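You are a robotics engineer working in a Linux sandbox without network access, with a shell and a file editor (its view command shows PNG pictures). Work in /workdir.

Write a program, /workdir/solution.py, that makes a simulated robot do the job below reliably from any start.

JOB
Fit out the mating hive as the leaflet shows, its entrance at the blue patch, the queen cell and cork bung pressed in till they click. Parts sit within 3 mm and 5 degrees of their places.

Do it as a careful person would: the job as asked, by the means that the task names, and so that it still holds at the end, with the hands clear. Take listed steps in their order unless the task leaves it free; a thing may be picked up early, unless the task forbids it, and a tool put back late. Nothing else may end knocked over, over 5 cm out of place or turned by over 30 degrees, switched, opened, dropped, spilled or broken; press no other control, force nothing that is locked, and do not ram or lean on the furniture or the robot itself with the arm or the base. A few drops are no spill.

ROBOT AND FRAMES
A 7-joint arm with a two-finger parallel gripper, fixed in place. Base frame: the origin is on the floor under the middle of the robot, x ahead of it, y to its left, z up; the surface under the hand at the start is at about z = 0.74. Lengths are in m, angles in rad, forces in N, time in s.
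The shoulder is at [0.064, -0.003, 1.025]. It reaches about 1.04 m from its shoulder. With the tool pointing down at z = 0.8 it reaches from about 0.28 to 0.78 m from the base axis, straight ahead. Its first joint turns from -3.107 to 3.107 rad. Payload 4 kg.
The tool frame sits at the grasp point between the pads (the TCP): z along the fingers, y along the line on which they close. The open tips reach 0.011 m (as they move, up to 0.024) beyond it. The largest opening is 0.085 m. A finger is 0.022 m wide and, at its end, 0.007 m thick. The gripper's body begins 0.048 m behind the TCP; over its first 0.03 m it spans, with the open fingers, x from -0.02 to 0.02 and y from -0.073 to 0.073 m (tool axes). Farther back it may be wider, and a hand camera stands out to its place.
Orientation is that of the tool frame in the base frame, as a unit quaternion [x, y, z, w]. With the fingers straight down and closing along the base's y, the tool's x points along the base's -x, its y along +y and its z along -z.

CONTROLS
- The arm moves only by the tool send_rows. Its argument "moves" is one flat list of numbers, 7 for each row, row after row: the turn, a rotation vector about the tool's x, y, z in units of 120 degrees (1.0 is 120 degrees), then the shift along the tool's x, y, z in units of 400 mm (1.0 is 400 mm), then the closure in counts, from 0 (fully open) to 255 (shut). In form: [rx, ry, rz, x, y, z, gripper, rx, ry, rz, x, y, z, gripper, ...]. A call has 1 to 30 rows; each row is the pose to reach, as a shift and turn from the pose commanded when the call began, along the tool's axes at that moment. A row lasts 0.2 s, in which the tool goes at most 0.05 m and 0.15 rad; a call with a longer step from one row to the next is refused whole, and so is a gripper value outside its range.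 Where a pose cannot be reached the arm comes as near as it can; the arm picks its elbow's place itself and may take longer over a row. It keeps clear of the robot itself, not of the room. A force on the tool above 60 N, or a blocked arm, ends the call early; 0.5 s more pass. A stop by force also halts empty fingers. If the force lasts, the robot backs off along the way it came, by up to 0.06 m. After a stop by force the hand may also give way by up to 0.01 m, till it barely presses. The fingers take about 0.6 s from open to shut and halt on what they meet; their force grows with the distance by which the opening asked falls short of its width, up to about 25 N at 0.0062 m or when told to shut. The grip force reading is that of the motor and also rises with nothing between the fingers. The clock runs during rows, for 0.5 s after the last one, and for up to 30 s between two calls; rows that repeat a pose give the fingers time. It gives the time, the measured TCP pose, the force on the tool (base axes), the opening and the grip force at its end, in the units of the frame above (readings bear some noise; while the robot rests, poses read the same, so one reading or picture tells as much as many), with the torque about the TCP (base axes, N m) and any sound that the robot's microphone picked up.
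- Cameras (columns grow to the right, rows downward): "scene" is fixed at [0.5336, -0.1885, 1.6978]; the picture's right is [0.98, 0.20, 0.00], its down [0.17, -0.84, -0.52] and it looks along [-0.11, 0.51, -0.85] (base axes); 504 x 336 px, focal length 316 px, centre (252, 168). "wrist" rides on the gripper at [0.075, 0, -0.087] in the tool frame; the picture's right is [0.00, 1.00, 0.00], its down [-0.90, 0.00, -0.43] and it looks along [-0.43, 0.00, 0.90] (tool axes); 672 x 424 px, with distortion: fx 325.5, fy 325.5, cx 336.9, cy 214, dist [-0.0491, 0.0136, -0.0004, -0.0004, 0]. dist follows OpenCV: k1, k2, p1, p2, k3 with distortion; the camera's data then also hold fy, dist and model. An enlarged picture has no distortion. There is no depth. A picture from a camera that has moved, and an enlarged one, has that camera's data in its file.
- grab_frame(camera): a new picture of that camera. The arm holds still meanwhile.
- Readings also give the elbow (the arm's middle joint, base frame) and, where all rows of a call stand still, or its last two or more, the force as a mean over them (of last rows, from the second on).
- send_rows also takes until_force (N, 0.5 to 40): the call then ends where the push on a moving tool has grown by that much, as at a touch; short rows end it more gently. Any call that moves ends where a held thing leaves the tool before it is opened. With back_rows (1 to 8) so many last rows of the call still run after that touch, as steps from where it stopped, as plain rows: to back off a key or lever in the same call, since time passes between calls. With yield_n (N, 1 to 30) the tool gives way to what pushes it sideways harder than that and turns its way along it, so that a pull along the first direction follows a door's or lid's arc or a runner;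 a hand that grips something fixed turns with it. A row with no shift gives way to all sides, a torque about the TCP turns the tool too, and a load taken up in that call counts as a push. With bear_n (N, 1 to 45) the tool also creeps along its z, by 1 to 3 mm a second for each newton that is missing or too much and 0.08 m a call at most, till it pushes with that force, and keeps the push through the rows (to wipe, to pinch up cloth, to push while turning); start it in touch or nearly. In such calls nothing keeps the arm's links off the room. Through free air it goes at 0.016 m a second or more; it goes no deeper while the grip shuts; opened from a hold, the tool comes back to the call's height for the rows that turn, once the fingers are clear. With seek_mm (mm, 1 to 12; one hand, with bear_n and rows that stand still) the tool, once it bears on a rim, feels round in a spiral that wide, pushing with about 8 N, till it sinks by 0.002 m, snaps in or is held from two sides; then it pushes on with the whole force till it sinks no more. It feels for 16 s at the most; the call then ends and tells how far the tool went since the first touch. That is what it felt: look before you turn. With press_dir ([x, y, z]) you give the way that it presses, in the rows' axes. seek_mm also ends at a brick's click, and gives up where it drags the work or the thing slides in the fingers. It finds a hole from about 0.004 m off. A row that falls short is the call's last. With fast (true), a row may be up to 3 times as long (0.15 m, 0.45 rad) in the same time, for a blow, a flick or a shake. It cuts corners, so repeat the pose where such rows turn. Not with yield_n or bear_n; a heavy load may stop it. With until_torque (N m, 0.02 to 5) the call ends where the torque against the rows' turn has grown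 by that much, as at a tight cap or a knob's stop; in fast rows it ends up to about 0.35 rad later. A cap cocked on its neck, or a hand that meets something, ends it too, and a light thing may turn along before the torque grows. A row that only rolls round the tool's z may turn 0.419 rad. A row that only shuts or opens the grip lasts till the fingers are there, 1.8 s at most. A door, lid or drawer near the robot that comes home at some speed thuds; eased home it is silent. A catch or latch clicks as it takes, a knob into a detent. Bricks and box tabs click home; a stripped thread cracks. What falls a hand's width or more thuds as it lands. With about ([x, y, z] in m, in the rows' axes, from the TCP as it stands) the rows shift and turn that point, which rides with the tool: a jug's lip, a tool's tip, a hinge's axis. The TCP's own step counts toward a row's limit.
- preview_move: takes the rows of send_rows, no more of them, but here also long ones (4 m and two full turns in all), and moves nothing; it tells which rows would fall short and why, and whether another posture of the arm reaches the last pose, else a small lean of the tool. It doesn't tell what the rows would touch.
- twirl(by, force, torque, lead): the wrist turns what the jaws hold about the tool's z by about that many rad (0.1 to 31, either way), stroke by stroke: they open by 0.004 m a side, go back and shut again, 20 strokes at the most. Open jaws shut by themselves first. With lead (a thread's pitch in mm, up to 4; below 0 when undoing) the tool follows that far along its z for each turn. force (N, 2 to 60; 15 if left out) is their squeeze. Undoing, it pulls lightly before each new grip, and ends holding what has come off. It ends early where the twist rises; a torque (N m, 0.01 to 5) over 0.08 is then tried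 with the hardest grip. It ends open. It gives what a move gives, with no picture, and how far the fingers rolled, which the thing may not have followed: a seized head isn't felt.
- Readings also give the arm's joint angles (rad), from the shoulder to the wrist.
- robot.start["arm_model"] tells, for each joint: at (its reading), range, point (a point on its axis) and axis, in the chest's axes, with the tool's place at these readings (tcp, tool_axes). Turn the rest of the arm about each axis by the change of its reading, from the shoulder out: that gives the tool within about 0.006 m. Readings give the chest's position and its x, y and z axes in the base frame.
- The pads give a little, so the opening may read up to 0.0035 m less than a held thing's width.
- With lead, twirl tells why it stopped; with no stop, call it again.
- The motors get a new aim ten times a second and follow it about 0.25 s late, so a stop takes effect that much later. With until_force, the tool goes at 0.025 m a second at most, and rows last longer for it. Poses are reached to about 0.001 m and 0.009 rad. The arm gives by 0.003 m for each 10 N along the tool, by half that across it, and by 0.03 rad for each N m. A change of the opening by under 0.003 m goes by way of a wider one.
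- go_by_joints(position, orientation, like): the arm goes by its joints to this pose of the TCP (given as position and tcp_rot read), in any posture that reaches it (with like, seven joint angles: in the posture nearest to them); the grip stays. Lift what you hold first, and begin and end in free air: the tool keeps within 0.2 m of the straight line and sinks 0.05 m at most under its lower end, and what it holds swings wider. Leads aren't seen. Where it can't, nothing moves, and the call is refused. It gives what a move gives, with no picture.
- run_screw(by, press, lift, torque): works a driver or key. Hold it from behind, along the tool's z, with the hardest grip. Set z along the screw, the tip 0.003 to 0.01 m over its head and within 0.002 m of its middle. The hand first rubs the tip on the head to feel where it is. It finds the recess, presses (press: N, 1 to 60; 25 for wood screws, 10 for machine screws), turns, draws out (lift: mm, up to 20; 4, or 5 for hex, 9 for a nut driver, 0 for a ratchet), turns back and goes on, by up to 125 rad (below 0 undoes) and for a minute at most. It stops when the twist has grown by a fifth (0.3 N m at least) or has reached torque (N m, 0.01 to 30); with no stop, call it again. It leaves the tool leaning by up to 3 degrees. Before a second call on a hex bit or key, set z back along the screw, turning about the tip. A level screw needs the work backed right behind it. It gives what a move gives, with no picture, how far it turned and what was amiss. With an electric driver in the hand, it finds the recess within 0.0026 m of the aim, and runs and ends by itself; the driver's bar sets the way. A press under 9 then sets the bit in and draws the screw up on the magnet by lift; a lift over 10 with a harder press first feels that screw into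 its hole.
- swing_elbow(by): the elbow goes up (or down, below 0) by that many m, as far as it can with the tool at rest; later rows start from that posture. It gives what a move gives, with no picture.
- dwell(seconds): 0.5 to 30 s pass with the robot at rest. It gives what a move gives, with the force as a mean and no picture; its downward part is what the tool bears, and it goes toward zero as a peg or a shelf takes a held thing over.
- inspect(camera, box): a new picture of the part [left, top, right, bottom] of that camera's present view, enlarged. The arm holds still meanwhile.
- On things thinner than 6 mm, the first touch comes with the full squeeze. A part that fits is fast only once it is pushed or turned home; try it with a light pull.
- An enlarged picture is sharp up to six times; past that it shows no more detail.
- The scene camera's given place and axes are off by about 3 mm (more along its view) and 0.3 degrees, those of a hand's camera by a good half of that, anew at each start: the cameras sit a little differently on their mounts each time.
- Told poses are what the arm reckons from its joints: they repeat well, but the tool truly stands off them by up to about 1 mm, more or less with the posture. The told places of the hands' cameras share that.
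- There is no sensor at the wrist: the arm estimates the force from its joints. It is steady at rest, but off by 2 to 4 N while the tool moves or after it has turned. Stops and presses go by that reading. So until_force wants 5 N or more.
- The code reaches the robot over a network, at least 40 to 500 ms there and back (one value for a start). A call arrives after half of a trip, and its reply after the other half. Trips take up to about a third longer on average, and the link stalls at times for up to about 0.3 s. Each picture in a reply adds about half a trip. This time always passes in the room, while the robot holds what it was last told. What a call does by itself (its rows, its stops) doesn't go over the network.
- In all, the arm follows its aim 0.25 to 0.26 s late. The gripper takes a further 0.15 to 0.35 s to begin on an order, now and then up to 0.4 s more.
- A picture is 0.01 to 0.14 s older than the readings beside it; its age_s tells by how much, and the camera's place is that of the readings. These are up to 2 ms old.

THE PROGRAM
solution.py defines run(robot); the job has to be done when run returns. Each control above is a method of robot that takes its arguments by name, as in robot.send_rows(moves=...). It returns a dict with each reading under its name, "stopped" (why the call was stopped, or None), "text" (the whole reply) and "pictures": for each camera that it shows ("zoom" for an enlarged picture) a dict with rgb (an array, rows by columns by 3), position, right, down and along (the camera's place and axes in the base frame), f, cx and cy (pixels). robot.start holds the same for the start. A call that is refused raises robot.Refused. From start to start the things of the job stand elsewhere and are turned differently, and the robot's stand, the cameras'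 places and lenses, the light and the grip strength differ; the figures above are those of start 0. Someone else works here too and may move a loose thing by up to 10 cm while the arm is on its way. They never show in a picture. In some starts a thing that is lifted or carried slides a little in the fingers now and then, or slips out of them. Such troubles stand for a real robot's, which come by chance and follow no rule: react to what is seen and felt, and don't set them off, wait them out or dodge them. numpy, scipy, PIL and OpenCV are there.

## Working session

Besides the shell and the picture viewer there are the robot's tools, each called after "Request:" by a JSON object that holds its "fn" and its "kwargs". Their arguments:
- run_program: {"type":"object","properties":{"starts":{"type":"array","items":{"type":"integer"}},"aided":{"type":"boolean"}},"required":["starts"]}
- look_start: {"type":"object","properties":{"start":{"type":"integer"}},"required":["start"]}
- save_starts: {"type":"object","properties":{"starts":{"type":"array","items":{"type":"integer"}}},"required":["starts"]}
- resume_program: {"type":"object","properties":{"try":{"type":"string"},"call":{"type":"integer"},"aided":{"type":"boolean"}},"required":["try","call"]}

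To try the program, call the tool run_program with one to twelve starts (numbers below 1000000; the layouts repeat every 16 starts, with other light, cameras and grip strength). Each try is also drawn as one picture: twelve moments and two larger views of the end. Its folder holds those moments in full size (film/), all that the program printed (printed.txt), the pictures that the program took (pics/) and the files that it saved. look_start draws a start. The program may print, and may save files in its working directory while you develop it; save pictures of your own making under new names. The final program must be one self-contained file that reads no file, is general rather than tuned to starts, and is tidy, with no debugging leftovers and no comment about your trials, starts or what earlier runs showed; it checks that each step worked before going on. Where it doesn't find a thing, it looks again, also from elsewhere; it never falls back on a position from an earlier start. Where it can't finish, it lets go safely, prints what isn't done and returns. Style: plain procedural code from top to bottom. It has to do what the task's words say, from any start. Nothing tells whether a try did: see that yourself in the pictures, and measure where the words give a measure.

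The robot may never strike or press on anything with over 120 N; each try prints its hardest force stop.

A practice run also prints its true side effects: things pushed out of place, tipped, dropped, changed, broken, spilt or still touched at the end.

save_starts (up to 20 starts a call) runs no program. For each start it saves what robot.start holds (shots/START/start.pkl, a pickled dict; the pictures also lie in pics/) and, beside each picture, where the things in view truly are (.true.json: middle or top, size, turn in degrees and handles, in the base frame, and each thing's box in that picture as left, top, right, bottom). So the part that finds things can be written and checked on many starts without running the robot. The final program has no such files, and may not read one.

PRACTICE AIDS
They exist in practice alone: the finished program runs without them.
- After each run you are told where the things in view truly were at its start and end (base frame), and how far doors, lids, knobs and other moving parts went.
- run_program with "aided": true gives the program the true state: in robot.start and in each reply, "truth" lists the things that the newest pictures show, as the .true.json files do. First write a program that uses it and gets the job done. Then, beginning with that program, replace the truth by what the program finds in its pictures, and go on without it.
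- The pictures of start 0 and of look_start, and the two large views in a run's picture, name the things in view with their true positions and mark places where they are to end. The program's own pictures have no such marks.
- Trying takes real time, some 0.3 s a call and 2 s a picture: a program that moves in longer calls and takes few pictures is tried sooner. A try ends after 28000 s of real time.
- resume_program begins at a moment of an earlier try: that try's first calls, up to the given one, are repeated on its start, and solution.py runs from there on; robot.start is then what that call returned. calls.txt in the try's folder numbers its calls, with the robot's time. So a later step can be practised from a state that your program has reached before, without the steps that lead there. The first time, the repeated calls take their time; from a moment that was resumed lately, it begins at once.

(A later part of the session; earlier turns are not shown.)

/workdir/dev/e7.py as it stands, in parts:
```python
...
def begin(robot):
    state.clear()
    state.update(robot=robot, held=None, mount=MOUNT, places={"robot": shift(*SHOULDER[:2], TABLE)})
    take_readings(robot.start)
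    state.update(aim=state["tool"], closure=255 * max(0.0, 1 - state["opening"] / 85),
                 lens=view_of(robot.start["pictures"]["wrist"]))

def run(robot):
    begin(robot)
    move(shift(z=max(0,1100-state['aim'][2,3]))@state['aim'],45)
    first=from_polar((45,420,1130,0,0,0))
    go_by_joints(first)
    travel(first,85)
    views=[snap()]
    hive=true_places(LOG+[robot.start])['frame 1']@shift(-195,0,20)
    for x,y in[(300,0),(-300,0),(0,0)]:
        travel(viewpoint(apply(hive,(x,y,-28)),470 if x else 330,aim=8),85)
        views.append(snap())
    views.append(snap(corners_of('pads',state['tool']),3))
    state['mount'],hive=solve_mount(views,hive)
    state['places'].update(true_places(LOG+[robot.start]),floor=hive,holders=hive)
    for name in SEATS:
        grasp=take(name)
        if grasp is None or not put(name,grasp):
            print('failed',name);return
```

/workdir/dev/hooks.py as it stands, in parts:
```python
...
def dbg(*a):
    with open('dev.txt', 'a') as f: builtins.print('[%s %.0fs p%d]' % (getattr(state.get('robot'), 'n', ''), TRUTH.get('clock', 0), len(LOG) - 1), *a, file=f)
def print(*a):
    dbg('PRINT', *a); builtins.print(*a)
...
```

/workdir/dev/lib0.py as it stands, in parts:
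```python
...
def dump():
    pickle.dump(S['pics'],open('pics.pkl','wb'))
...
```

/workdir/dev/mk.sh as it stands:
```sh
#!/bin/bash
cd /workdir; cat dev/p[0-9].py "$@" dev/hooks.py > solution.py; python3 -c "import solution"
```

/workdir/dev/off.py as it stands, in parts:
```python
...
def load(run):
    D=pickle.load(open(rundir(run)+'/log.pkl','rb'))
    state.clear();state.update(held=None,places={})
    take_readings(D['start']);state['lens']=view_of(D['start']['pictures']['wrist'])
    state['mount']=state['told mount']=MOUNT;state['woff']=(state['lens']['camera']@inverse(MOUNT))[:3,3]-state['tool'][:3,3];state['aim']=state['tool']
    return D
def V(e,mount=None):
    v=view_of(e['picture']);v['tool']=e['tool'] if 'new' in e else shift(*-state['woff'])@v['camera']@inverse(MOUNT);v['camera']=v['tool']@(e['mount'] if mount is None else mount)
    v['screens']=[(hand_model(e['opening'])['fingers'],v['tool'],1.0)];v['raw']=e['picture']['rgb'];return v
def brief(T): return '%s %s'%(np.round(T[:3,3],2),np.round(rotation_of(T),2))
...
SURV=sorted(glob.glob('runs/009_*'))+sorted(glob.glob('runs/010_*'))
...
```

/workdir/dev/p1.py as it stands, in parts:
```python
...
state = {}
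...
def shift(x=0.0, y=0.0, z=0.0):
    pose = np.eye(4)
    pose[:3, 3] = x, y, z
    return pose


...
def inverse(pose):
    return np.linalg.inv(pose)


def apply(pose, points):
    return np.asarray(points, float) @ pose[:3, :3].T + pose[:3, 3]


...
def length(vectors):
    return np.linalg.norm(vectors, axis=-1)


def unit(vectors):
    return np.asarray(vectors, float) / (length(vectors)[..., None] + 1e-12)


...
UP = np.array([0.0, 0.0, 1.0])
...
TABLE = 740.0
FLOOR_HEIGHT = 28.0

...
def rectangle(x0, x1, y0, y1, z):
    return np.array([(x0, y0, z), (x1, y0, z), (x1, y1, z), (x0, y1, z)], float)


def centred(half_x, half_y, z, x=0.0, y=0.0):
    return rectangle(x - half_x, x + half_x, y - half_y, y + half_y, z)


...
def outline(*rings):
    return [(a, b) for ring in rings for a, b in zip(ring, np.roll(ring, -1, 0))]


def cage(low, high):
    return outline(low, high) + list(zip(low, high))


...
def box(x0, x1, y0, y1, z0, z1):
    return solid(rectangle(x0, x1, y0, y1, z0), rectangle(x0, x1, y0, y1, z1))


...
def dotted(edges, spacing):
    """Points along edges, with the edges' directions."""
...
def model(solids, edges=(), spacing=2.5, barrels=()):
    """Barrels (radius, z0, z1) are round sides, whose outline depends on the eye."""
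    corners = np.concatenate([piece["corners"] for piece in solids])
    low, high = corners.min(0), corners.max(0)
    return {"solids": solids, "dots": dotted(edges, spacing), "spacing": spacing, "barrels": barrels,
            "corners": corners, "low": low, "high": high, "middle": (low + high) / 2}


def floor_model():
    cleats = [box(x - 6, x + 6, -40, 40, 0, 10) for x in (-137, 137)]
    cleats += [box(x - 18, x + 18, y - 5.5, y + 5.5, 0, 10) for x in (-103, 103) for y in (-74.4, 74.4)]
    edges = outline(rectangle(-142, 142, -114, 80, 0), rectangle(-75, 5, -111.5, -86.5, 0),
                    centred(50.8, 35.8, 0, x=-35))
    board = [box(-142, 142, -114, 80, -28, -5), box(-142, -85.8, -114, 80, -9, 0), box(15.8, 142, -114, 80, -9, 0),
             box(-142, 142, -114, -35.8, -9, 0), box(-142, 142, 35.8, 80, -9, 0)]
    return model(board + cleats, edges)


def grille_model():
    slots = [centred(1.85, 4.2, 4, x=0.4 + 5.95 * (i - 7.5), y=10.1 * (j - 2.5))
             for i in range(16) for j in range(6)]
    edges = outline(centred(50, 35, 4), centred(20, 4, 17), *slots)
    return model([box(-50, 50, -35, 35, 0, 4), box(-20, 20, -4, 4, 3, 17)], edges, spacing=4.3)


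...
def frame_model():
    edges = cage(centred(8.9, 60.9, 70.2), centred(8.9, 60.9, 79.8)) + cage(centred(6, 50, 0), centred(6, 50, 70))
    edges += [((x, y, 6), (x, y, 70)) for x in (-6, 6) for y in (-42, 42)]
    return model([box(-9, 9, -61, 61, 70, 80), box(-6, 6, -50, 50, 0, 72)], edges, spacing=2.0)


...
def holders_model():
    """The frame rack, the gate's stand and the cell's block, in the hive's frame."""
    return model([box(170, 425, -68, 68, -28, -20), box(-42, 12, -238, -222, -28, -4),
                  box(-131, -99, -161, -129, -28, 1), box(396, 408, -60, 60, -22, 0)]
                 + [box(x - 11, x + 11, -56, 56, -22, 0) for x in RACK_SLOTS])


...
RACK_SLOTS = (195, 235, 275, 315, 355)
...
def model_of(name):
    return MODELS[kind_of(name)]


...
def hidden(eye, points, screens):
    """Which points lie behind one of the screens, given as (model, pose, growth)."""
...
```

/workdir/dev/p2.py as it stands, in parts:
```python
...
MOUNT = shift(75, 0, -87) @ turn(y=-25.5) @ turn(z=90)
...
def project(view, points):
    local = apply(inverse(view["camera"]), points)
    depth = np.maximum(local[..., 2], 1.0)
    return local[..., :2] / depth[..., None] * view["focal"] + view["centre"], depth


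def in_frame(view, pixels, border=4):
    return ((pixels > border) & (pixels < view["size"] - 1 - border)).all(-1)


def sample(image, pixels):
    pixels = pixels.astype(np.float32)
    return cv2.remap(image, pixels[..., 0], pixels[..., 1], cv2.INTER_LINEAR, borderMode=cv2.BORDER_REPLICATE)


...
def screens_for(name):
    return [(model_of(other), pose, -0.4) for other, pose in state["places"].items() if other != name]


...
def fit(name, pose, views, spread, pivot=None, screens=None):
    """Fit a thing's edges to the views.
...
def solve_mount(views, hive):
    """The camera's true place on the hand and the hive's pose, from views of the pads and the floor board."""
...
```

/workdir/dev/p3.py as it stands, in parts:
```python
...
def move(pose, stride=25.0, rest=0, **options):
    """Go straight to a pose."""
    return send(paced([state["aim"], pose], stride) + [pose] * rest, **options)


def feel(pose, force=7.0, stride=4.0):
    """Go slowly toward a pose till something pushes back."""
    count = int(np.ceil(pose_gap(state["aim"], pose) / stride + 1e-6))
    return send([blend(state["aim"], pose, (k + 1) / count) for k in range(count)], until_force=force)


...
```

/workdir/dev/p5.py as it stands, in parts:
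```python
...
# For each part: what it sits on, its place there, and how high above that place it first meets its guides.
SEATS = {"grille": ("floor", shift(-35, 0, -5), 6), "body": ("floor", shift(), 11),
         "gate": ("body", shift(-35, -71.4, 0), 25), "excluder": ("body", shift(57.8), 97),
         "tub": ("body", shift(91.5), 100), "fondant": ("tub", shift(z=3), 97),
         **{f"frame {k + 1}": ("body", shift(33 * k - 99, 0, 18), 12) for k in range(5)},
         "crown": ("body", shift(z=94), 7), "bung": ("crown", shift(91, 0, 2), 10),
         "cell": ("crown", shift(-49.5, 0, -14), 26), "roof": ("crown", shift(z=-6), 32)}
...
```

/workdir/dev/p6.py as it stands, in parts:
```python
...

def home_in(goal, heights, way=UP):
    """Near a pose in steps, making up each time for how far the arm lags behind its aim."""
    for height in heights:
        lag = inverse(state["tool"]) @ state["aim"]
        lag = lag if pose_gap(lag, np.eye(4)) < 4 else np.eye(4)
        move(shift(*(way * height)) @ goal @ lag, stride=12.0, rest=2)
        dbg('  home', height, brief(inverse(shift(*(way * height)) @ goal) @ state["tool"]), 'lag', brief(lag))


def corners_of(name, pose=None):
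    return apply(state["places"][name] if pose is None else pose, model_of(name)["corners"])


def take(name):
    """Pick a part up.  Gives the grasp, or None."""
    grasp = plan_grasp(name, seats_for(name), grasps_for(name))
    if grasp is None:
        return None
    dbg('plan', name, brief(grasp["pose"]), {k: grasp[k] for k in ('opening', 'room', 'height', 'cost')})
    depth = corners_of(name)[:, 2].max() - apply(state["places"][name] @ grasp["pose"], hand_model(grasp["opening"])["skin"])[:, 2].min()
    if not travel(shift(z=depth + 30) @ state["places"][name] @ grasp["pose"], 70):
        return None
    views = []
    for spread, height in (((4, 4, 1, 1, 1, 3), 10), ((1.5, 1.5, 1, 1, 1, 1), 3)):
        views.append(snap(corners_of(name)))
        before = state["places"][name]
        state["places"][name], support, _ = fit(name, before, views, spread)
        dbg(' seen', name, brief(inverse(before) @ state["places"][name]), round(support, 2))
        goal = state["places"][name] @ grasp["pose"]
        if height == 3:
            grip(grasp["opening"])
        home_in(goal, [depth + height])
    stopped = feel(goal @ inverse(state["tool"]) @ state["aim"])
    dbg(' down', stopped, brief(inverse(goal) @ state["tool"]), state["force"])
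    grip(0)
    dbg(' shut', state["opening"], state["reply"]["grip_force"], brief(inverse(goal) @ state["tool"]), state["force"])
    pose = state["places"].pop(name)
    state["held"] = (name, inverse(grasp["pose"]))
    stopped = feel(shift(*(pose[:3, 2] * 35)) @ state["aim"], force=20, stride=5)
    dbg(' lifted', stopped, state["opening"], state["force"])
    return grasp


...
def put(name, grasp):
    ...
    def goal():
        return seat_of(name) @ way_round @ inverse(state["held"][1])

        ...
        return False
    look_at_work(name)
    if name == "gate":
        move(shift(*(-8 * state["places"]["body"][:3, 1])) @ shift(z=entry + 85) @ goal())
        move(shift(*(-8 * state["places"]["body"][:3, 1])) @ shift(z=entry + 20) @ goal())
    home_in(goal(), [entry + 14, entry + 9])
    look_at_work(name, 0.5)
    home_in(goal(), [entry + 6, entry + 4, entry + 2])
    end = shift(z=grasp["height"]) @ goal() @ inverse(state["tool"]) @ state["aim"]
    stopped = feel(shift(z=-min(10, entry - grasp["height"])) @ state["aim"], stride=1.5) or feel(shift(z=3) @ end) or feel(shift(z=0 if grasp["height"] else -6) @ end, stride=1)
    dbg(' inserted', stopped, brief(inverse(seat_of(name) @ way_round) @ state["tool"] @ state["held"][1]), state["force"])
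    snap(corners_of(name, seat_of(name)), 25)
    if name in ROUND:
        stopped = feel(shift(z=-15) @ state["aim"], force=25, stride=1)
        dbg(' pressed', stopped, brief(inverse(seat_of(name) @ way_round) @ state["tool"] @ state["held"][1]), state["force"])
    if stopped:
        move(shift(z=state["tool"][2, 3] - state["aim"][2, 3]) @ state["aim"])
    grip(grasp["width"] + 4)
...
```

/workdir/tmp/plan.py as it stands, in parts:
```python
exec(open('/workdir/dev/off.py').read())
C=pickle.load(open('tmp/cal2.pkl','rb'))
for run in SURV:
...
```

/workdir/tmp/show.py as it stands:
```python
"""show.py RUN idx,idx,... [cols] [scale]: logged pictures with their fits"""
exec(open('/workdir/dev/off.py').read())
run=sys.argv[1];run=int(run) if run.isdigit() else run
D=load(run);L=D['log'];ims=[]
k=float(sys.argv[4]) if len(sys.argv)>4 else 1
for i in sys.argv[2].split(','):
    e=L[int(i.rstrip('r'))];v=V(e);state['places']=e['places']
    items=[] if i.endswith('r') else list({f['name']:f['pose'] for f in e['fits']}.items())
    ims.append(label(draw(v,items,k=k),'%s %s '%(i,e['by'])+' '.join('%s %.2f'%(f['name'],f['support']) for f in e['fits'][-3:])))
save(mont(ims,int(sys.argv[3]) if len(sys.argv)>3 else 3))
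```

```bash
cd /workdir; cat >> dev/off.py <<'EOF'
def edge_report(name,obs,edges,reach=2.0,axes=None):
    """obs = [(view,pose,screens)]; for each edge: 3D offset (model frame) of the strongest image edge"""
    for a,b in np.array(edges,float).reshape(-1,2,3):
        P0,W0=dotted([(a,b)],max(1.0,length(b-a)/20));A=[];r=[]
        for v,T,scr in obs:
            P=apply(T,P0);W=W0@T[:3,:3].T;eye=v['camera'][:3,3]
            q,d=project(v,P);ok=in_frame(v,q,8)&~hidden(eye,P,[(model_of(name),T,-.4)]+v['screens']+scr)
            if ok.sum()<3: continue
            P,W,q,d=P[ok],W[ok],q[ok],d[ok];t=unit(project(v,P+.1*W)[0]-q);n=t[:,::-1]*[1,-1]
            sc=v['focal']/d.mean();Lp=max(reach*sc,2.5);s=np.arange(-Lp-1,Lp+1.01,.25)
            pr=sum(sample(v['rgb'],q[:,None]+n[:,None]*s[None,:,None]+t[:,None]*k) for k in(-3,-1.5,0,1.5,3))/5
            G=length(pr[:,6:]-pr[:,:-6]).mean(0);s=s[3:-3];j=G.argmax()
            if j in(0,len(s)-1) or G[j]<3: continue
            w=np.maximum(G-.7*G[j],0)*(abs(s-s[j])<2);o=(w*s).sum()/w.sum()
            J=np.array([((project(v,P+.1*T[:3,k])[0]-q)*n).sum(1).mean()*10 for k in range(3)])
            A.append(J/sc);r.append(o/sc)
        if not A: print(a,b,'unseen');continue
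        A=np.array(A);r=np.array(r);w=np.ones(len(r))
        if axes is not None: A=A*axes
        for _ in range(8):
            x=np.linalg.solve(A.T@(A*w[:,None])+.01*np.eye(3),A.T@(w*r));w=1/(1+((A@x-r)/.25)**2)
        print(a,b,'n',len(r),'offset',x,'res %.2f'%np.median(abs(A@x-r)))
EOF
cat > tmp/t.py <<'EOF'
exec(open('/workdir/dev/off.py').read())
C=pickle.load(open('tmp/cal2.pkl','rb'))
print([round(h[2,3],1) for m,h in C.values()])
obs=[]
for r in SURV:
    D=load(r);m,h=C[r] if r in C else C[os.path.basename(r)]
    h=h.copy();h[2,3]=770
    obs+=[(V(e,m),h,[]) for e in D['log'][1:4]]
edges = outline(rectangle(-142, 142, -114, 80, 0), rectangle(-75, 5, -111.5, -86.5, 0),centred(50.8, 35.8, 0, x=-35),centred(6,40,10,x=137),centred(6,40,10,x=-137),centred(18,5.5,10,x=103,y=74.4),centred(18,5.5,10,x=-103,y=-74.4))
edge_report('floor',obs,edges,axes=(1,1,0),reach=2.5)
EOF
python3 tmp/t.py
```

```text
[np.float64(767.8), np.float64(767.8), np.float64(768.7), np.float64(767.4), np.float64(768.5), np.float64(768.1), np.float64(768.9), np.float64(768.1), np.float64(768.0), np.float64(768.5), np.float64(768.4), np.float64(767.9), np.float64(768.3), np.float64(768.9), np.float64(767.7), np.float64(767.8)]
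[-142. -114.    0.] [ 142. -114.    0.] n 48 offset [-0.    0.17  0.  ] res 0.18
[ 142. -114.    0.] [142.  80.   0.] n 48 offset [-0.36  0.    0.  ] res 0.32
[142.  80.   0.] [-142.   80.    0.] n 33 offset [ 0.   -1.45  0.  ] res 0.23
[-142.   80.    0.] [-142. -114.    0.] n 48 offset [0.91 0.   0.  ] res 0.26
[ -75.  -111.5    0. ] [   5.  -111.5    0. ] n 41 offset [ 0.   -2.17  0.  ] res 0.16
[   5.  -111.5    0. ] [  5.  -86.5   0. ] n 48 offset [ 0.38 -0.    0.  ] res 0.27
[  5.  -86.5   0. ] [-75.  -86.5   0. ] n 48 offset [-0.   -0.03  0.  ] res 0.18
[-75.  -86.5   0. ] [ -75.  -111.5    0. ] n 48 offset [0.19 0.   0.  ] res 0.22
[-85.8 -35.8   0. ] [ 15.8 -35.8   0. ] n 48 offset [ 0.   -0.74  0.  ] res 0.26
[ 15.8 -35.8   0. ] [15.8 35.8  0. ] n 48 offset [ 0.16 -0.    0.  ] res 0.51
[15.8 35.8  0. ] [-85.8  35.8   0. ] n 48 offset [-0.   -0.35  0.  ] res 0.27
[-85.8  35.8   0. ] [-85.8 -35.8   0. ] n 48 offset [ 0.03 -0.    0.  ] res 0.22
[131. -40.  10.] [143. -40.  10.] n 39 offset [-0.   -1.38  0.  ] res 0.31
[143. -40.  10.] [143.  40.  10.] n 16 offset [-1.68  0.    0.  ] res 0.13
[143.  40.  10.] [131.  40.  10.] n 48 offset [-0.  -1.8  0. ] res 0.49
[131.  40.  10.] [131. -40.  10.] n 45 offset [-1.07 -0.    0.  ] res 0.43
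[-143.  -40.   10.] [-131.  -40.   10.] n 45 offset [-0.  -1.1  0. ] res 0.73
[-131.  -40.   10.] [-131.   40.   10.] n 28 offset [0.78 0.   0.  ] res 1.64
[-131.   40.   10.] [-143.   40.   10.] n 46 offset [-0.   -1.49  0.  ] res 0.43
[-143.   40.   10.] [-143.  -40.   10.] unseen
[85.  68.9 10. ] [121.   68.9  10. ] n 41 offset [ 0.   -2.19  0.  ] res 0.24
[121.   68.9  10. ] [121.   79.9  10. ] n 13 offset [-2.2  0.   0. ] res 0.29
[121.   79.9  10. ] [85.  79.9 10. ] n 13 offset [ 0.   -2.39  0.  ] res 0.18
[85.  79.9 10. ] [85.  68.9 10. ] n 38 offset [0.01 0.   0.  ] res 0.58
[-121.   -79.9   10. ] [-85.  -79.9  10. ] n 35 offset [-0.    0.02  0.  ] res 0.24
[-85.  -79.9  10. ] [-85.  -68.9  10. ] n 34 offset [ 0.14 -0.    0.  ] res 1.77
[-85.  -68.9  10. ] [-121.   -68.9   10. ] n 44 offset [ 0.   -0.75  0.  ] res 0.63
[-121.   -68.9   10. ] [-121.   -79.9   10. ] n 36 offset [1.55 0.   0.  ] res 0.50
```

```bash
cd /workdir; python3 tmp/show.py 12 3r,7,10r,14,16r,22r 2 1
```

```text
(no output)
```

View /workdir/tmp/a.png

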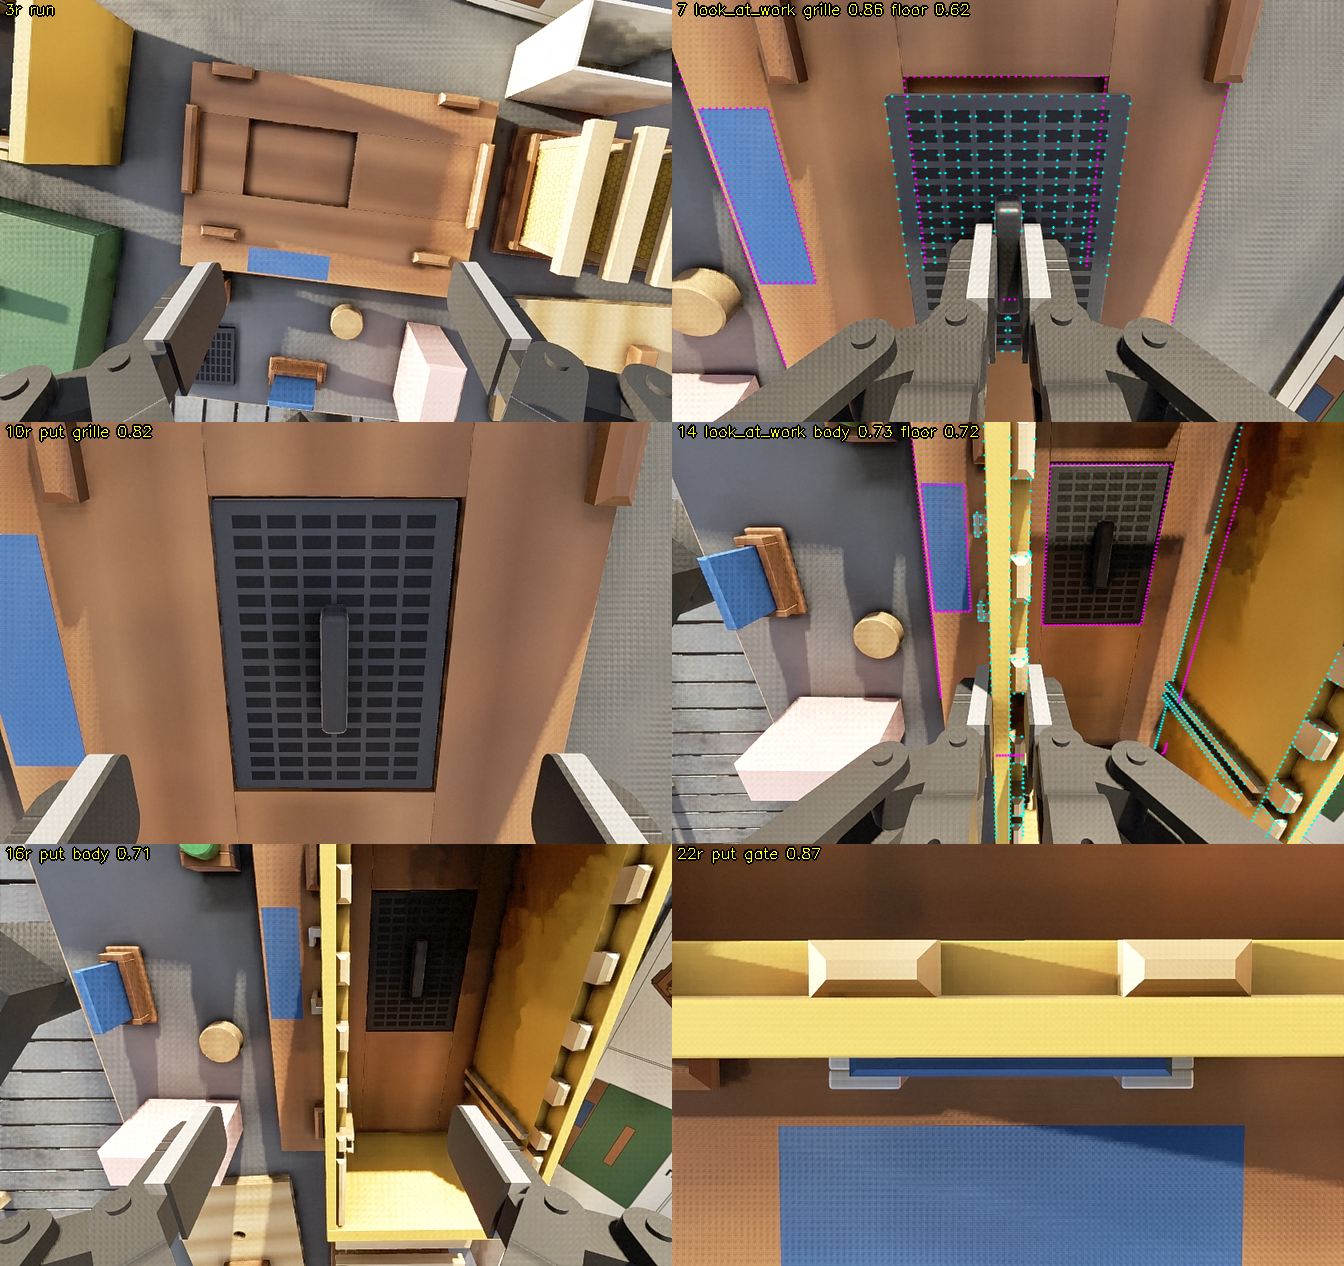

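```bash
cd /workdir; python3 - <<'EOF'
import re
s=open('dev/p1.py').read()
s=s.replace('FLOOR_HEIGHT = 28.0','FLOOR_HEIGHT = 30.0')
a=s.index('def floor_model');b=s.index('def grille_model')
s=s[:a]+'''def floor_model():
    cleats = [box(x - 4, x + 4, -40, 40, 0, 10) for x in (-135, 135)]
    cleats += [box(x - 18, x + 18, y - 4, y + 4, 0, 10) for x in (-102, 102) for y in (-73, 73)]
    edges = outline(rectangle(-141.3, 141.3, -113.6, 79, 0), rectangle(-75, 5, -111, -86.2, 0),
                    centred(50.8, 35.8, 0, x=-35))
    board = [box(-141, 141, -113.5, 79, -30, -6), box(-141, -85.8, -113.5, 79, -9, 0), box(15.8, 141, -113.5, 79, -9, 0),
             box(-141, 141, -113.5, -35.8, -9, 0), box(-141, 141, 35.8, 79, -9, 0)]
    return model(board + cleats, edges)


'''+s[b:]
s=s.replace('''    return model([box(170, 425, -68, 68, -28, -20), box(-42, 12, -238, -222, -28, -4),
                  box(-131, -99, -161, -129, -28, 1), box(396, 408, -60, 60, -22, 0)]
                 + [box(x - 11, x + 11, -56, 56, -22, 0) for x in RACK_SLOTS])''','''    return model([box(170, 425, -68, 68, -30, -22), box(-42, 12, -238, -222, -30, -6),
                  box(-131, -99, -161, -129, -30, -1), box(396, 408, -60, 60, -24, -2)]
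                 + [box(x - 11, x + 11, -56, 56, -24, -2) for x in RACK_SLOTS])''')
s=s.replace('cage(centred(8.9, 60.9, 70.2), centred(8.9, 60.9, 79.8))','cage(centred(9, 61, 70), centred(9, 61, 80))')
open('dev/p1.py','w').write(s)
EOF
cat > tmp/t.py <<'EOF'
exec(open('/workdir/dev/off.py').read())
C=pickle.load(open('tmp/cal2.pkl','rb'))
obs=[];C2={}
for r in SURV:
    D=load(r);key=r if r in C else os.path.basename(r);m,h=C[key]
    m,h=solve_mount([V(e,MOUNT) for e in D['log']],h);C2[r]=(m,h)
    for e in D['log'][1:4]:
        v=V(e,m);h2=h.copy();h2[2,3]=770
        obs.append((v,fit('floor',h2,[v],(1,1,0,0,0,.5))[0],[]))
print([round(float(h[2,3]),1) for m,h in C2.values()])
pickle.dump(C2,open('tmp/cal3.pkl','wb'))
edges = outline(rectangle(-141.3, 141.3, -113.6, 79, 0), rectangle(-75, 5, -111, -86.2, 0),centred(50.8, 35.8, 0, x=-35))
edge_report('floor',obs,edges,axes=(1,1,0),reach=1)
D=load(12);L=D['log'];obs=[]
for i in (7,8,9,10,13,14,15,16):
    e=L[i];v=V(e);state['places']=e['places'];scr=screens_for('floor')
    if e['held']: scr.append((model_of(e['held'][0]),v['tool']@e['held'][1],1))
    T=fit('floor',e['places']['floor'],[v],(1,1,2,.1,.1,.5),screens=scr)[0];print(brief(T));obs.append((v,T,scr))
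edge_report('floor',obs,edges,axes=(1,1,0),reach=1)
EOF
python3 tmp/t.py
```

```text
[769.2, 769.3, 769.7, 768.7, 769.8, 769.2, 770.4, 769.7, 769.2, 770.0, 769.5, 769.2, 769.8, 770.0, 769.0, 769.2]
[-141.3 -113.6    0. ] [ 141.3 -113.6    0. ] n 48 offset [-0.   0.2  0. ] res 0.11
[ 141.3 -113.6    0. ] [141.3  79.    0. ] n 45 offset [-0.1 -0.   0. ] res 0.17
[141.3  79.    0. ] [-141.3   79.     0. ] n 37 offset [-0. -0.  0.] res 0.17
[-141.3   79.     0. ] [-141.3 -113.6    0. ] n 41 offset [ 0.18 -0.    0.  ] res 0.20
[ -75. -111.    0.] [   5. -111.    0.] n 16 offset [-0.   -2.22  0.  ] res 0.05
[   5. -111.    0.] [  5.  -86.2   0. ] n 48 offset [ 0.09 -0.    0.  ] res 0.07
[  5.  -86.2   0. ] [-75.  -86.2   0. ] n 48 offset [-0.    0.06  0.  ] res 0.05
[-75.  -86.2   0. ] [ -75. -111.    0.] n 48 offset [-0.02  0.    0.  ] res 0.09
[-85.8 -35.8   0. ] [ 15.8 -35.8   0. ] n 48 offset [-0.   -0.39  0.  ] res 0.10
[ 15.8 -35.8   0. ] [15.8 35.8  0. ] n 48 offset [-0. -0.  0.] res 0.24
[15.8 35.8  0. ] [-85.8  35.8   0. ] n 48 offset [-0.   -0.12  0.  ] res 0.12
[-85.8  35.8   0. ] [-85.8 -35.8   0. ] n 48 offset [-0.01  0.    0.  ] res 0.16
[406.96 449.78 769.8 ] [  0.03   0.   -44.84]
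[406.99 449.61 770.08] [  0.03   0.03 -44.8 ]
[406.87 449.56 770.04] [  0.06   0.02 -44.84]
[406.98 449.63 770.29] [  0.    -0.01 -44.91]
[407.49 448.73 767.49] [ -0.    -0.01 -44.95]
[407.35 449.35 769.72] [  0.07   0.01 -45.1 ]
[406.99 449.72 770.44] [  0.08  -0.02 -44.96]
[407.51 449.66 769.95] [  0.08   0.02 -45.01]
[-141.3 -113.6    0. ] [ 141.3 -113.6    0. ] n 7 offset [0.   0.37 0.  ] res 0.15
[ 141.3 -113.6    0. ] [141.3  79.    0. ] n 1 offset [-0.61  0.    0.  ] res 0.01
[141.3  79.    0. ] [-141.3   79.     0. ] n 4 offset [ 0.   -0.05  0.  ] res 0.06
[-141.3   79.     0. ] [-141.3 -113.6    0. ] unseen
[ -75. -111.    0.] [   5. -111.    0.] n 4 offset [-0.  -0.4  0. ] res 0.07
[   5. -111.    0.] [  5.  -86.2   0. ] n 8 offset [-0.02  0.    0.  ] res 0.10
[  5.  -86.2   0. ] [-75.  -86.2   0. ] n 8 offset [ 0.   -0.06  0.  ] res 0.12
[-75.  -86.2   0. ] [ -75. -111.    0.] n 8 offset [-0.11 -0.    0.  ] res 0.10
[-85.8 -35.8   0. ] [ 15.8 -35.8   0. ] n 6 offset [-0.   -0.41  0.  ] res 0.06
[ 15.8 -35.8   0. ] [15.8 35.8  0. ] n 5 offset [ 0.28 -0.    0.  ] res 0.09
[15.8 35.8  0. ] [-85.8  35.8   0. ] n 5 offset [-0.    0.25  0.  ] res 0.11
[-85.8  35.8   0. ] [-85.8 -35.8   0. ] n 8 offset [-0.05  0.    0.  ] res 0.05
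```

```bash
cd /workdir; python3 - <<'EOF'
s=open('dev/p1.py').read()
s=s.replace('''outline(rectangle(-141.3, 141.3, -113.6, 79, 0), rectangle(-75, 5, -111, -86.2, 0),
                    centred(50.8, 35.8, 0, x=-35))''','''outline(rectangle(-141, 141, -113, 79, 0), rectangle(-75, 5, -111, -86, 0), centred(51, 36, 0, x=-35))''')
s=s.replace('-113.5','-113').replace('-85.8','-86').replace('15.8, 141','16, 141').replace('35.8','36')
open('dev/p1.py','w').write(s)
s=open('dev/p5.py').read()
s=s.replace('shift(-35, 0, -5), 6','shift(-35, 0, -6), 7')
open('dev/p5.py','w').write(s)
s=open('dev/p6.py').read()
a=s.index('def home_in');b=s.index('def corners_of')
s=s[:a]+'''def home_in(goal, heights):
    """Near a pose in steps, and learn on the way how far the arm stays off its aim there."""
    for height in heights:
        lag = state["aim"][:3, 3] - state["tool"][:3, 3]
        state["lag"] = 0.6 * state["lag"] + 0.4 * lag.clip(-1.2, 1.2)
        move(shift(*(state["lag"] + height * UP)) @ goal, stride=12.0, rest=1)
        dbg('  home', height, brief(inverse(shift(z=height) @ goal) @ state["tool"]), 'lag', lag)


'''+s[b:]
s=s.replace('feel(goal @ inverse(state["tool"]) @ state["aim"])','feel(shift(*state["lag"]) @ goal)')
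s=s.replace('shift(z=grasp["height"]) @ goal() @ inverse(state["tool"]) @ state["aim"]','shift(*state["lag"]) @ shift(z=grasp["height"]) @ goal()')
s=s.replace('0 if grasp["height"] else -6','0 if grasp["height"] else -12')
open('dev/p6.py','w').write(s)
s=open('dev/e7.py').read()
s=s.replace('mount=MOUNT,','mount=MOUNT, lag=np.zeros(3),').replace('shift(-195,0,20)','shift(-195,0,22)').replace('for name in SEATS:','for name in ("body","crown","bung","cell","roof"):')
open('dev/e7.py','w').write(s)
EOF
dev/mk.sh dev/e7.py
```

```text
(no output)
```

Request:
{"fn": "run_program", "kwargs": {"starts": [27,22], "aided": true}}

```text
start 27: the program ran to its end; ended at 296 s after 181 calls; force stops 0; side effects: none; picture: runs/013_start27/film.png
truly, at the start (base frame, m): hive body middle [0.193, 0.729, 0.79], turned -49.0 degrees; floor grille middle [0.15, 0.386, 0.748], turned -41.0 degrees; feeder tub middle [0.638, 0.379, 0.786], turned -137.0 degrees; comb frame middle [0.545, 0.311, 0.788], turned -45.0 degrees; fondant block middle [0.346, 0.224, 0.78], turned -46.0 degrees; comb frame middle [0.573, 0.283, 0.788], turned -45.0 degrees; comb frame middle [0.601, 0.254, 0.788], turned -45.0 degrees; comb frame middle [0.629, 0.226, 0.788], turned -45.0 degrees; entrance gate middle [0.233, 0.297, 0.771], turned -45.0 degrees; comb frame middle [0.658, 0.198, 0.788], turned -45.0 degrees; crown board middle [0.523, 0.083, 0.753], turned -41.0 degrees; hive roof middle [0.039, 0.602, 0.769], turned -53.0 degrees; queen excluder middle [0.691, 0.164, 0.796], turned -45.0 degrees; queen cell middle [0.223, 0.428, 0.762], turned 45.0 degrees; cork bung middle [0.316, 0.313, 0.75], turned 133.0 degrees
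truly, at the end (base frame, m): hive body middle [0.403, 0.446, 0.82], turned -45.0 degrees; floor grille middle [0.15, 0.386, 0.748], turned -41.0 degrees; feeder tub middle [0.638, 0.379, 0.786], turned -137.0 degrees; fondant block middle [0.346, 0.224, 0.78], turned -46.0 degrees; comb frame middle [0.573, 0.283, 0.788], turned -45.0 degrees; comb frame middle [0.601, 0.254, 0.788], turned -45.0 degrees; comb frame middle [0.629, 0.226, 0.788], turned -45.0 degrees; entrance gate middle [0.233, 0.297, 0.771], turned -45.0 degrees; comb frame middle [0.658, 0.198, 0.788], turned -45.0 degrees; hive roof middle [0.407, 0.45, 0.891], turned -44.0 degrees; queen excluder middle [0.691, 0.164, 0.796], turned -45.0 degrees; leaflet middle [0.615, 0.641, 0.873], turned -53.0 degrees

start 22: the program ran to its end; ended at 278 s after 183 calls; force stops 0; side effects: none; picture: runs/013_start22/film.png
truly, at the start (base frame, m): hive body middle [0.218, 0.747, 0.79], turned -42.0 degrees; floor grille middle [0.156, 0.445, 0.748], turned 49.0 degrees; feeder tub middle [0.368, 0.283, 0.786], turned -45.0 degrees; comb frame middle [0.545, 0.382, 0.788], turned -45.0 degrees; fondant block middle [0.334, 0.345, 0.78], turned -53.0 degrees; comb frame middle [0.573, 0.353, 0.788], turned -45.0 degrees; comb frame middle [0.601, 0.325, 0.788], turned -45.0 degrees; comb frame middle [0.629, 0.297, 0.788], turned -45.0 degrees; entrance gate middle [0.233, 0.368, 0.771], turned -45.0 degrees; comb frame middle [0.658, 0.269, 0.788], turned -45.0 degrees; crown board middle [0.52, 0.165, 0.753], turned -51.0 degrees; hive roof middle [0.044, 0.652, 0.769], turned -47.0 degrees; queen excluder middle [0.691, 0.235, 0.796], turned -45.0 degrees; queen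 cell middle [0.223, 0.498, 0.762], turned 45.0 degrees; cork bung middle [0.317, 0.425, 0.75], turned -33.0 degrees
truly, at the end (base frame, m): hive body middle [0.404, 0.516, 0.82], turned -45.0 degrees; feeder tub middle [0.368, 0.283, 0.786], turned -45.0 degrees; comb frame middle [0.545, 0.382, 0.788], turned -45.0 degrees; fondant block middle [0.334, 0.345, 0.78], turned -53.0 degrees; comb frame middle [0.573, 0.353, 0.788], turned -45.0 degrees; comb frame middle [0.601, 0.325, 0.788], turned -45.0 degrees; comb frame middle [0.629, 0.297, 0.788], turned -45.0 degrees; entrance gate middle [0.233, 0.368, 0.771], turned -45.0 degrees; comb frame middle [0.658, 0.269, 0.788], turned -45.0 degrees; crown board middle [0.157, 0.436, 0.766], turned 45.0 degrees; hive roof middle [0.408, 0.519, 0.885], turned -45.0 degrees; queen excluder middle [0.691, 0.235, 0.796], turned -45.0 degrees; queen cell middle [0.222, 0.499, 0.762], turned 45.0 degrees; cork bung middle [0.317, 0.425, 0.75], turned -33.0 degrees; leaflet middle [0.555, 0.701, 0.873], turned -43.0 degrees
```

```bash
cd /workdir; grep -v ' home ' runs/013_start27/dev.txt | cut -c1-260 | sed 's/stopped in row \([0-9]*\): the force on the tool changed by as much as was asked; the commanded pose now lies on the row.s line, as far along as the tool got/TOUCH \1/' | tail -n +12; echo;  grep -v ' home ' runs/013_start22/dev.txt | sed 's/stopped in row \([0-9]*\): the force on the tool changed by as much as was asked; the commanded pose now lies on the row.s line, as far along as the tool got/TOUCH \1/'| cut -c1-200 | sed -n 14,32p
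```

```text
[44 79s p9]  open 15.5 [-0.6  1.3  0.3]
[49 85s p10] SEATED body [-0.4  0.9 -0.5] [ 0.39 -0.14  0.17] 0.7 [0.15 0.09 0.16 0.08 0.13 0.05]
[49 85s p10] plan crown [10.   0.  37.8] [127.28 127.28   0.  ] {'opening': 34, 'room': 6.0, 'height': np.float64(0.0), 'cost': np.float64(0.9204794145420692)}
[52 92s p11]  seen crown [0.2 0.2 0.3] [ 0.02 -0.07 -0.28] 0.88
[55 95s p12]  seen crown [ 0.  -0.1 -0.1] [ 0.01  0.01 -0.  ] 0.84
[58 100s p12]  down None [ 0.2 -0.5  0.1] [0.38 0.12 0.2 ] [1.4 0.9 0.5]
[59 102s p12]  shut 20.1 34.8 [ 0.2 -0.4 -0.3] [0.27 0.07 0.2 ] [1.5 0.6 0. ]
[60 104s p12]  lifted None 20.1 [ 0.2  0.3 -1.8]
[63 111s p13]  in hand crown [ 0.  -0.1 -0.4] [-0.4  -0.25  0.07] 0.78 [0.08 0.15 0.16 0.08 0.22 0.06]
[67 116s p14]  in hand crown [-0.   0.   0.1] [ 0.05 -0.01 -0.01] 0.79 [0.08 0.11 0.16 0.07 0.21 0.06]
[73 125s p14]  inserted TOUCH 8 [-0.1  0.1  0.2] [-0.33 -0.04  0.04] [ 0.1 -0.5  0.2]
[77 130s p15]  open 24.400000000000002 [-0.5  0.  -0.7]
[82 137s p16] SEATED crown [ 0.1 -0.1  0. ] [-0.39  0.11  0.11] 0.89 [0.12 0.12 0.14 0.13 0.13 0.06]
[82 137s p16] plan bung [ 0.   0.  34.8] [173.87 -46.59  -0.  ] {'opening': 48, 'room': 6.0, 'height': np.float64(0.0), 'cost': np.float64(1.088839849130945)}
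[85 143s p17]  seen bung [ 0.1 -0.3  0.4] [ 0.07  0.13 -0.03] 0.84
[88 147s p18]  seen bung [ 0.1 -0.2  0.3] [-0.1  -0.07  0.  ] 0.82
[91 152s p18]  down None [-0.1  0.6  0. ] [ 0.33 -0.17 -0.27] [-0.6  0.4 -0.8]
[92 154s p18]  shut 33.7 34.1 [-0.5  0.1  0. ] [ 0.13  0.13 -0.27] [-0.2  0.4 -1. ]
[93 156s p18]  lifted None 33.7 [-0.7 -1.4 -1.1]
[96 161s p19]  in hand bung [ 0.5 -0.4  0. ] [-0.14  0.13 -0.  ] 0.81 [0.7  0.15 0.99 0.84 1.28 0.5 ]
[96 161s p19]  base crown [ 0.2 -0.  -0. ] [-0.   -0.    0.15] 0.64 [0.24 0.26 0.21 0.05 0.05 0.22]
[100 166s p20]  in hand bung [ 0.  -0.   0.1] [-0.06 -0.02 -0.  ] 0.85 [0.47 0.11 0.65 0.47 0.92 0.25]
[100 166s p20]  base crown [-0.2  0.  -0. ] [-0.    0.    0.02] 0.68 [0.22 0.25 0.13 0.02 0.02 0.16]
[104 173s p20]    >> send_rows ['heard: snap']
[106 176s p20]  inserted TOUCH 6 [ 0.3 -0.   5.1] [ 0.13 -0.11 -0.29] [ 0.  -0.2  0.3]
[109 182s p21]  pressed None [ 0.4 -0.1  5. ] [ 0.11 -0.27 -0.29] [-5.2 -5.2 22.8]
[110 184s p21]  open 38.3 [-0.2  0.6  0.4]
[115 190s p22] SEATED bung [-0.4  0.3  3.7] [0.23 0.23 0.  ] 0.8 [0.4  0.4  0.85 0.85 0.86 0.99]
[115 190s p22] plan cell [-0.   0.  51.6] [166.3   68.88   0.  ] {'opening': 38, 'room': np.float64(2.7150878257617705), 'height': np.float64(0.0), 'cost': np.float64(8.034968858933754)}
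[118 197s p23]  seen cell [0.1 0.1 0.1] [ 0.09 -0.09  0.04] 0.8
[121 200s p24]  seen cell [0.3 0.3 0.2] [ 0.19 -0.26  0.01] 0.8
[124 205s p24]  down None [-0.2 -0.1  0. ] [-0.03  0.12  0.05] [ 0.5 -0.4 -0.2]
[125 207s p24]  shut 24.1 34.2 [ 0.  -0.1  0. ] [-0.03  0.12  0.05] [ 0.8 -0.6 -0.3]
[126 210s p24]  lifted None 24.1 [ 0.2 -0.4 -0.8]
[129 214s p25]  in hand cell [0.5 0.5 0.9] [ 0.33 -0.19  0.  ] 0.64 [0.77 0.21 1.1  0.82 1.46 0.5 ]
[129 214s p25]  base crown [-0.4  0.1 -0.3] [-0.   -0.01 -0.  ] 0.71 [0.16 0.19 0.18 0.05 0.05 0.14]
[133 219s p26]  in hand cell [0.2 0.2 0.2] [ 0.13 -0.12  0.  ] 0.64 [0.52 0.13 0.72 0.47 1.15 0.25]
[133 219s p26]  base crown [-0.   0.1 -0.1] [-0.   -0.   -0.02] 0.67 [0.17 0.18 0.13 0.02 0.02 0.15]
[138 227s p26]    >> send_rows ['heard: snap']
[139 229s p26]  inserted TOUCH 6 [0.4 0.3 3.8] [-0.01 -0.19  0.07] [0.7 0.5 0.7]
[142 235s p27]  pressed None [0.5 0.1 3.5] [ 0.16 -0.39  0.07] [-3.8 -5.3 23.3]
[143 237s p27]  open 27.7 [ 0.1 -0.6  0.5]
[148 244s p28] SEATED cell [-0.6 -0.6  2.1] [ 0.14 -0.09  0.01] 0.72 [0.41 0.62 1.16 0.89 0.89 1.  ]
[148 244s p28] plan roof [-0.  -0.  67.8] [  0. 180.   0.] {'opening': 34, 'room': 6.0, 'height': np.float64(0.0), 'cost': np.float64(2.3610503785670667)}
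[151 249s p29]  seen roof [-0.9  0.6 -0. ] [ 0.17 -0.37  0.22] 0.86
[154 253s p30]  seen roof [-0.2 -0.  -0.1] [-0.   -0.   -0.01] 0.8
[157 258s p30]  down None [-0.2 -0.7 -0.3] [-0.13  0.01  0.09] [-0.2  1.   1.1]
[158 260s p30]  shut 20.1 34.2 [-0.2 -0.8 -0.5] [-0.03 -0.04  0.09] [0.1 0.7 0.4]
[159 262s p30]  lifted None 20.1 [ 0.3 -0.8 -3.7]
[162 269s p31]  in hand roof [ 0.8 -0.  -0.6] [-0.09  0.23  0.05] 0.85 [0.24 0.11 0.16 0.12 0.17 0.12]
[166 274s p32]  in hand roof [-0.  0.  0.] [-0.   -0.03  0.01] 0.83 [0.24 0.09 0.16 0.11 0.17 0.11]
[172 284s p32]  inserted TOUCH 5 [-0.1 -0.2  4. ] [-0.04  0.14  0.09] [ 0.  -0.5 -2.5]
[176 289s p33]  open 24.400000000000002 [ 1.2  0.5 -0.2]
[181 296s p34] SEATED roof [-0.6  0.6  4.1] [ 0.25 -0.35  0.1 ] 0.78 [0.22 0.22 0.21 0.14 0.14 0.1 ]

[49 69s p10] plan crown [10.   0.  37.8] [127.28 127.28   0.  ] {'opening': 34, 'room': 6.0, 'height': np.float64(0.0), 'cost': np.float64(0.6188477014299065)}
[52 75s p11]  seen crown [0.1 0.6 0.7] [ 0.02 -0.02 -0.37] 0.91
[55 78s p12]  seen crown [-0.1 -0.   0. ] [-0.    0.01 -0.03] 0.88
[58 82s p12]  down None [ 0.  -0.   0.6] [-0.02  0.09 -0.08] [-0.5 -1.3 -0.8]
[59 84s p12]  shut 20.0 43.6 [-0.  -0.1  0.5] [-0.02  0.09 -0.08] [-1.2 -1.5 -1. ]
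[60 86s p12]  lifted None 20.0 [ 0.9  2.3 -2. ]
[63 92s p13]  in hand crown [-0.1 -0.1  0.4] [-0.14  0.07  0.08] 0.85 [0.08 0.15 0.14 0.08 0.19 0.06]
[67 96s p14]  in hand crown [ 0. -0.  0.] [ 0.04 -0.01  0.01] 0.86 [0.08 0.11 0.13 0.07 0.19 0.06]
[73 103s p14]  inserted TOUCH 8 [-0.8 -0.   0.4] [-0.15  0.3  -0.03] [-0.9 -0.9 -0.5]
[77 107s p15]  open 24.0 [0.2 0.1 0.8]
[82 113s p16] SEATED crown [-0.9 -0.1  0.5] [-0.37  0.16 -0.08] 0.9 [0.12 0.12 0.14 0.13 0.14 0.06]
[82 113s p16] plan bung [-0.8 -3.1 36.1] [-105.62  137.65    7.39] {'opening': 39, 'room': np.float64(0.49714942659754513), 'height': np.float64(0.0), 'cost': np.float64(33.5774342756303)}
[86 124s p17]  seen bung [-0.5  0.9  0.6] [ 0.24  0.01 -0.05] 0.85
[89 126s p18]  seen bung [-0.  -0.2  0.4] [ 0.06  0.13 -0.01] 0.85
[92 131s p18]  down TOUCH 3 [ -4.8   5.6 -18.6] [ 1.84 -0.46 -0.06] [-0.6  0.5  0.1]
[93 132s p18]  shut 0.0 31.9 [ -4.7   5.4 -19. ] [ 1.58 -0.44 -0.04] [-0.9  0.2  0.3]
[94 134s p18]  lifted None 0.0 [ 1.2  0.2 -0.6]
[98 144s p19]  in hand bung [0.  0.1 0.1] [-0.04  0.02  0.  ] 0.19 [0.97 0.25 1.66 0.97 2.85 0.5 ]
[98 144s p19]  base crown [ 0.5 -0.2 -0.3] [-0.01  0.01  0.11] 0.7 [0.22 0.21 0.19 0.05 0.05 0.17]
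```

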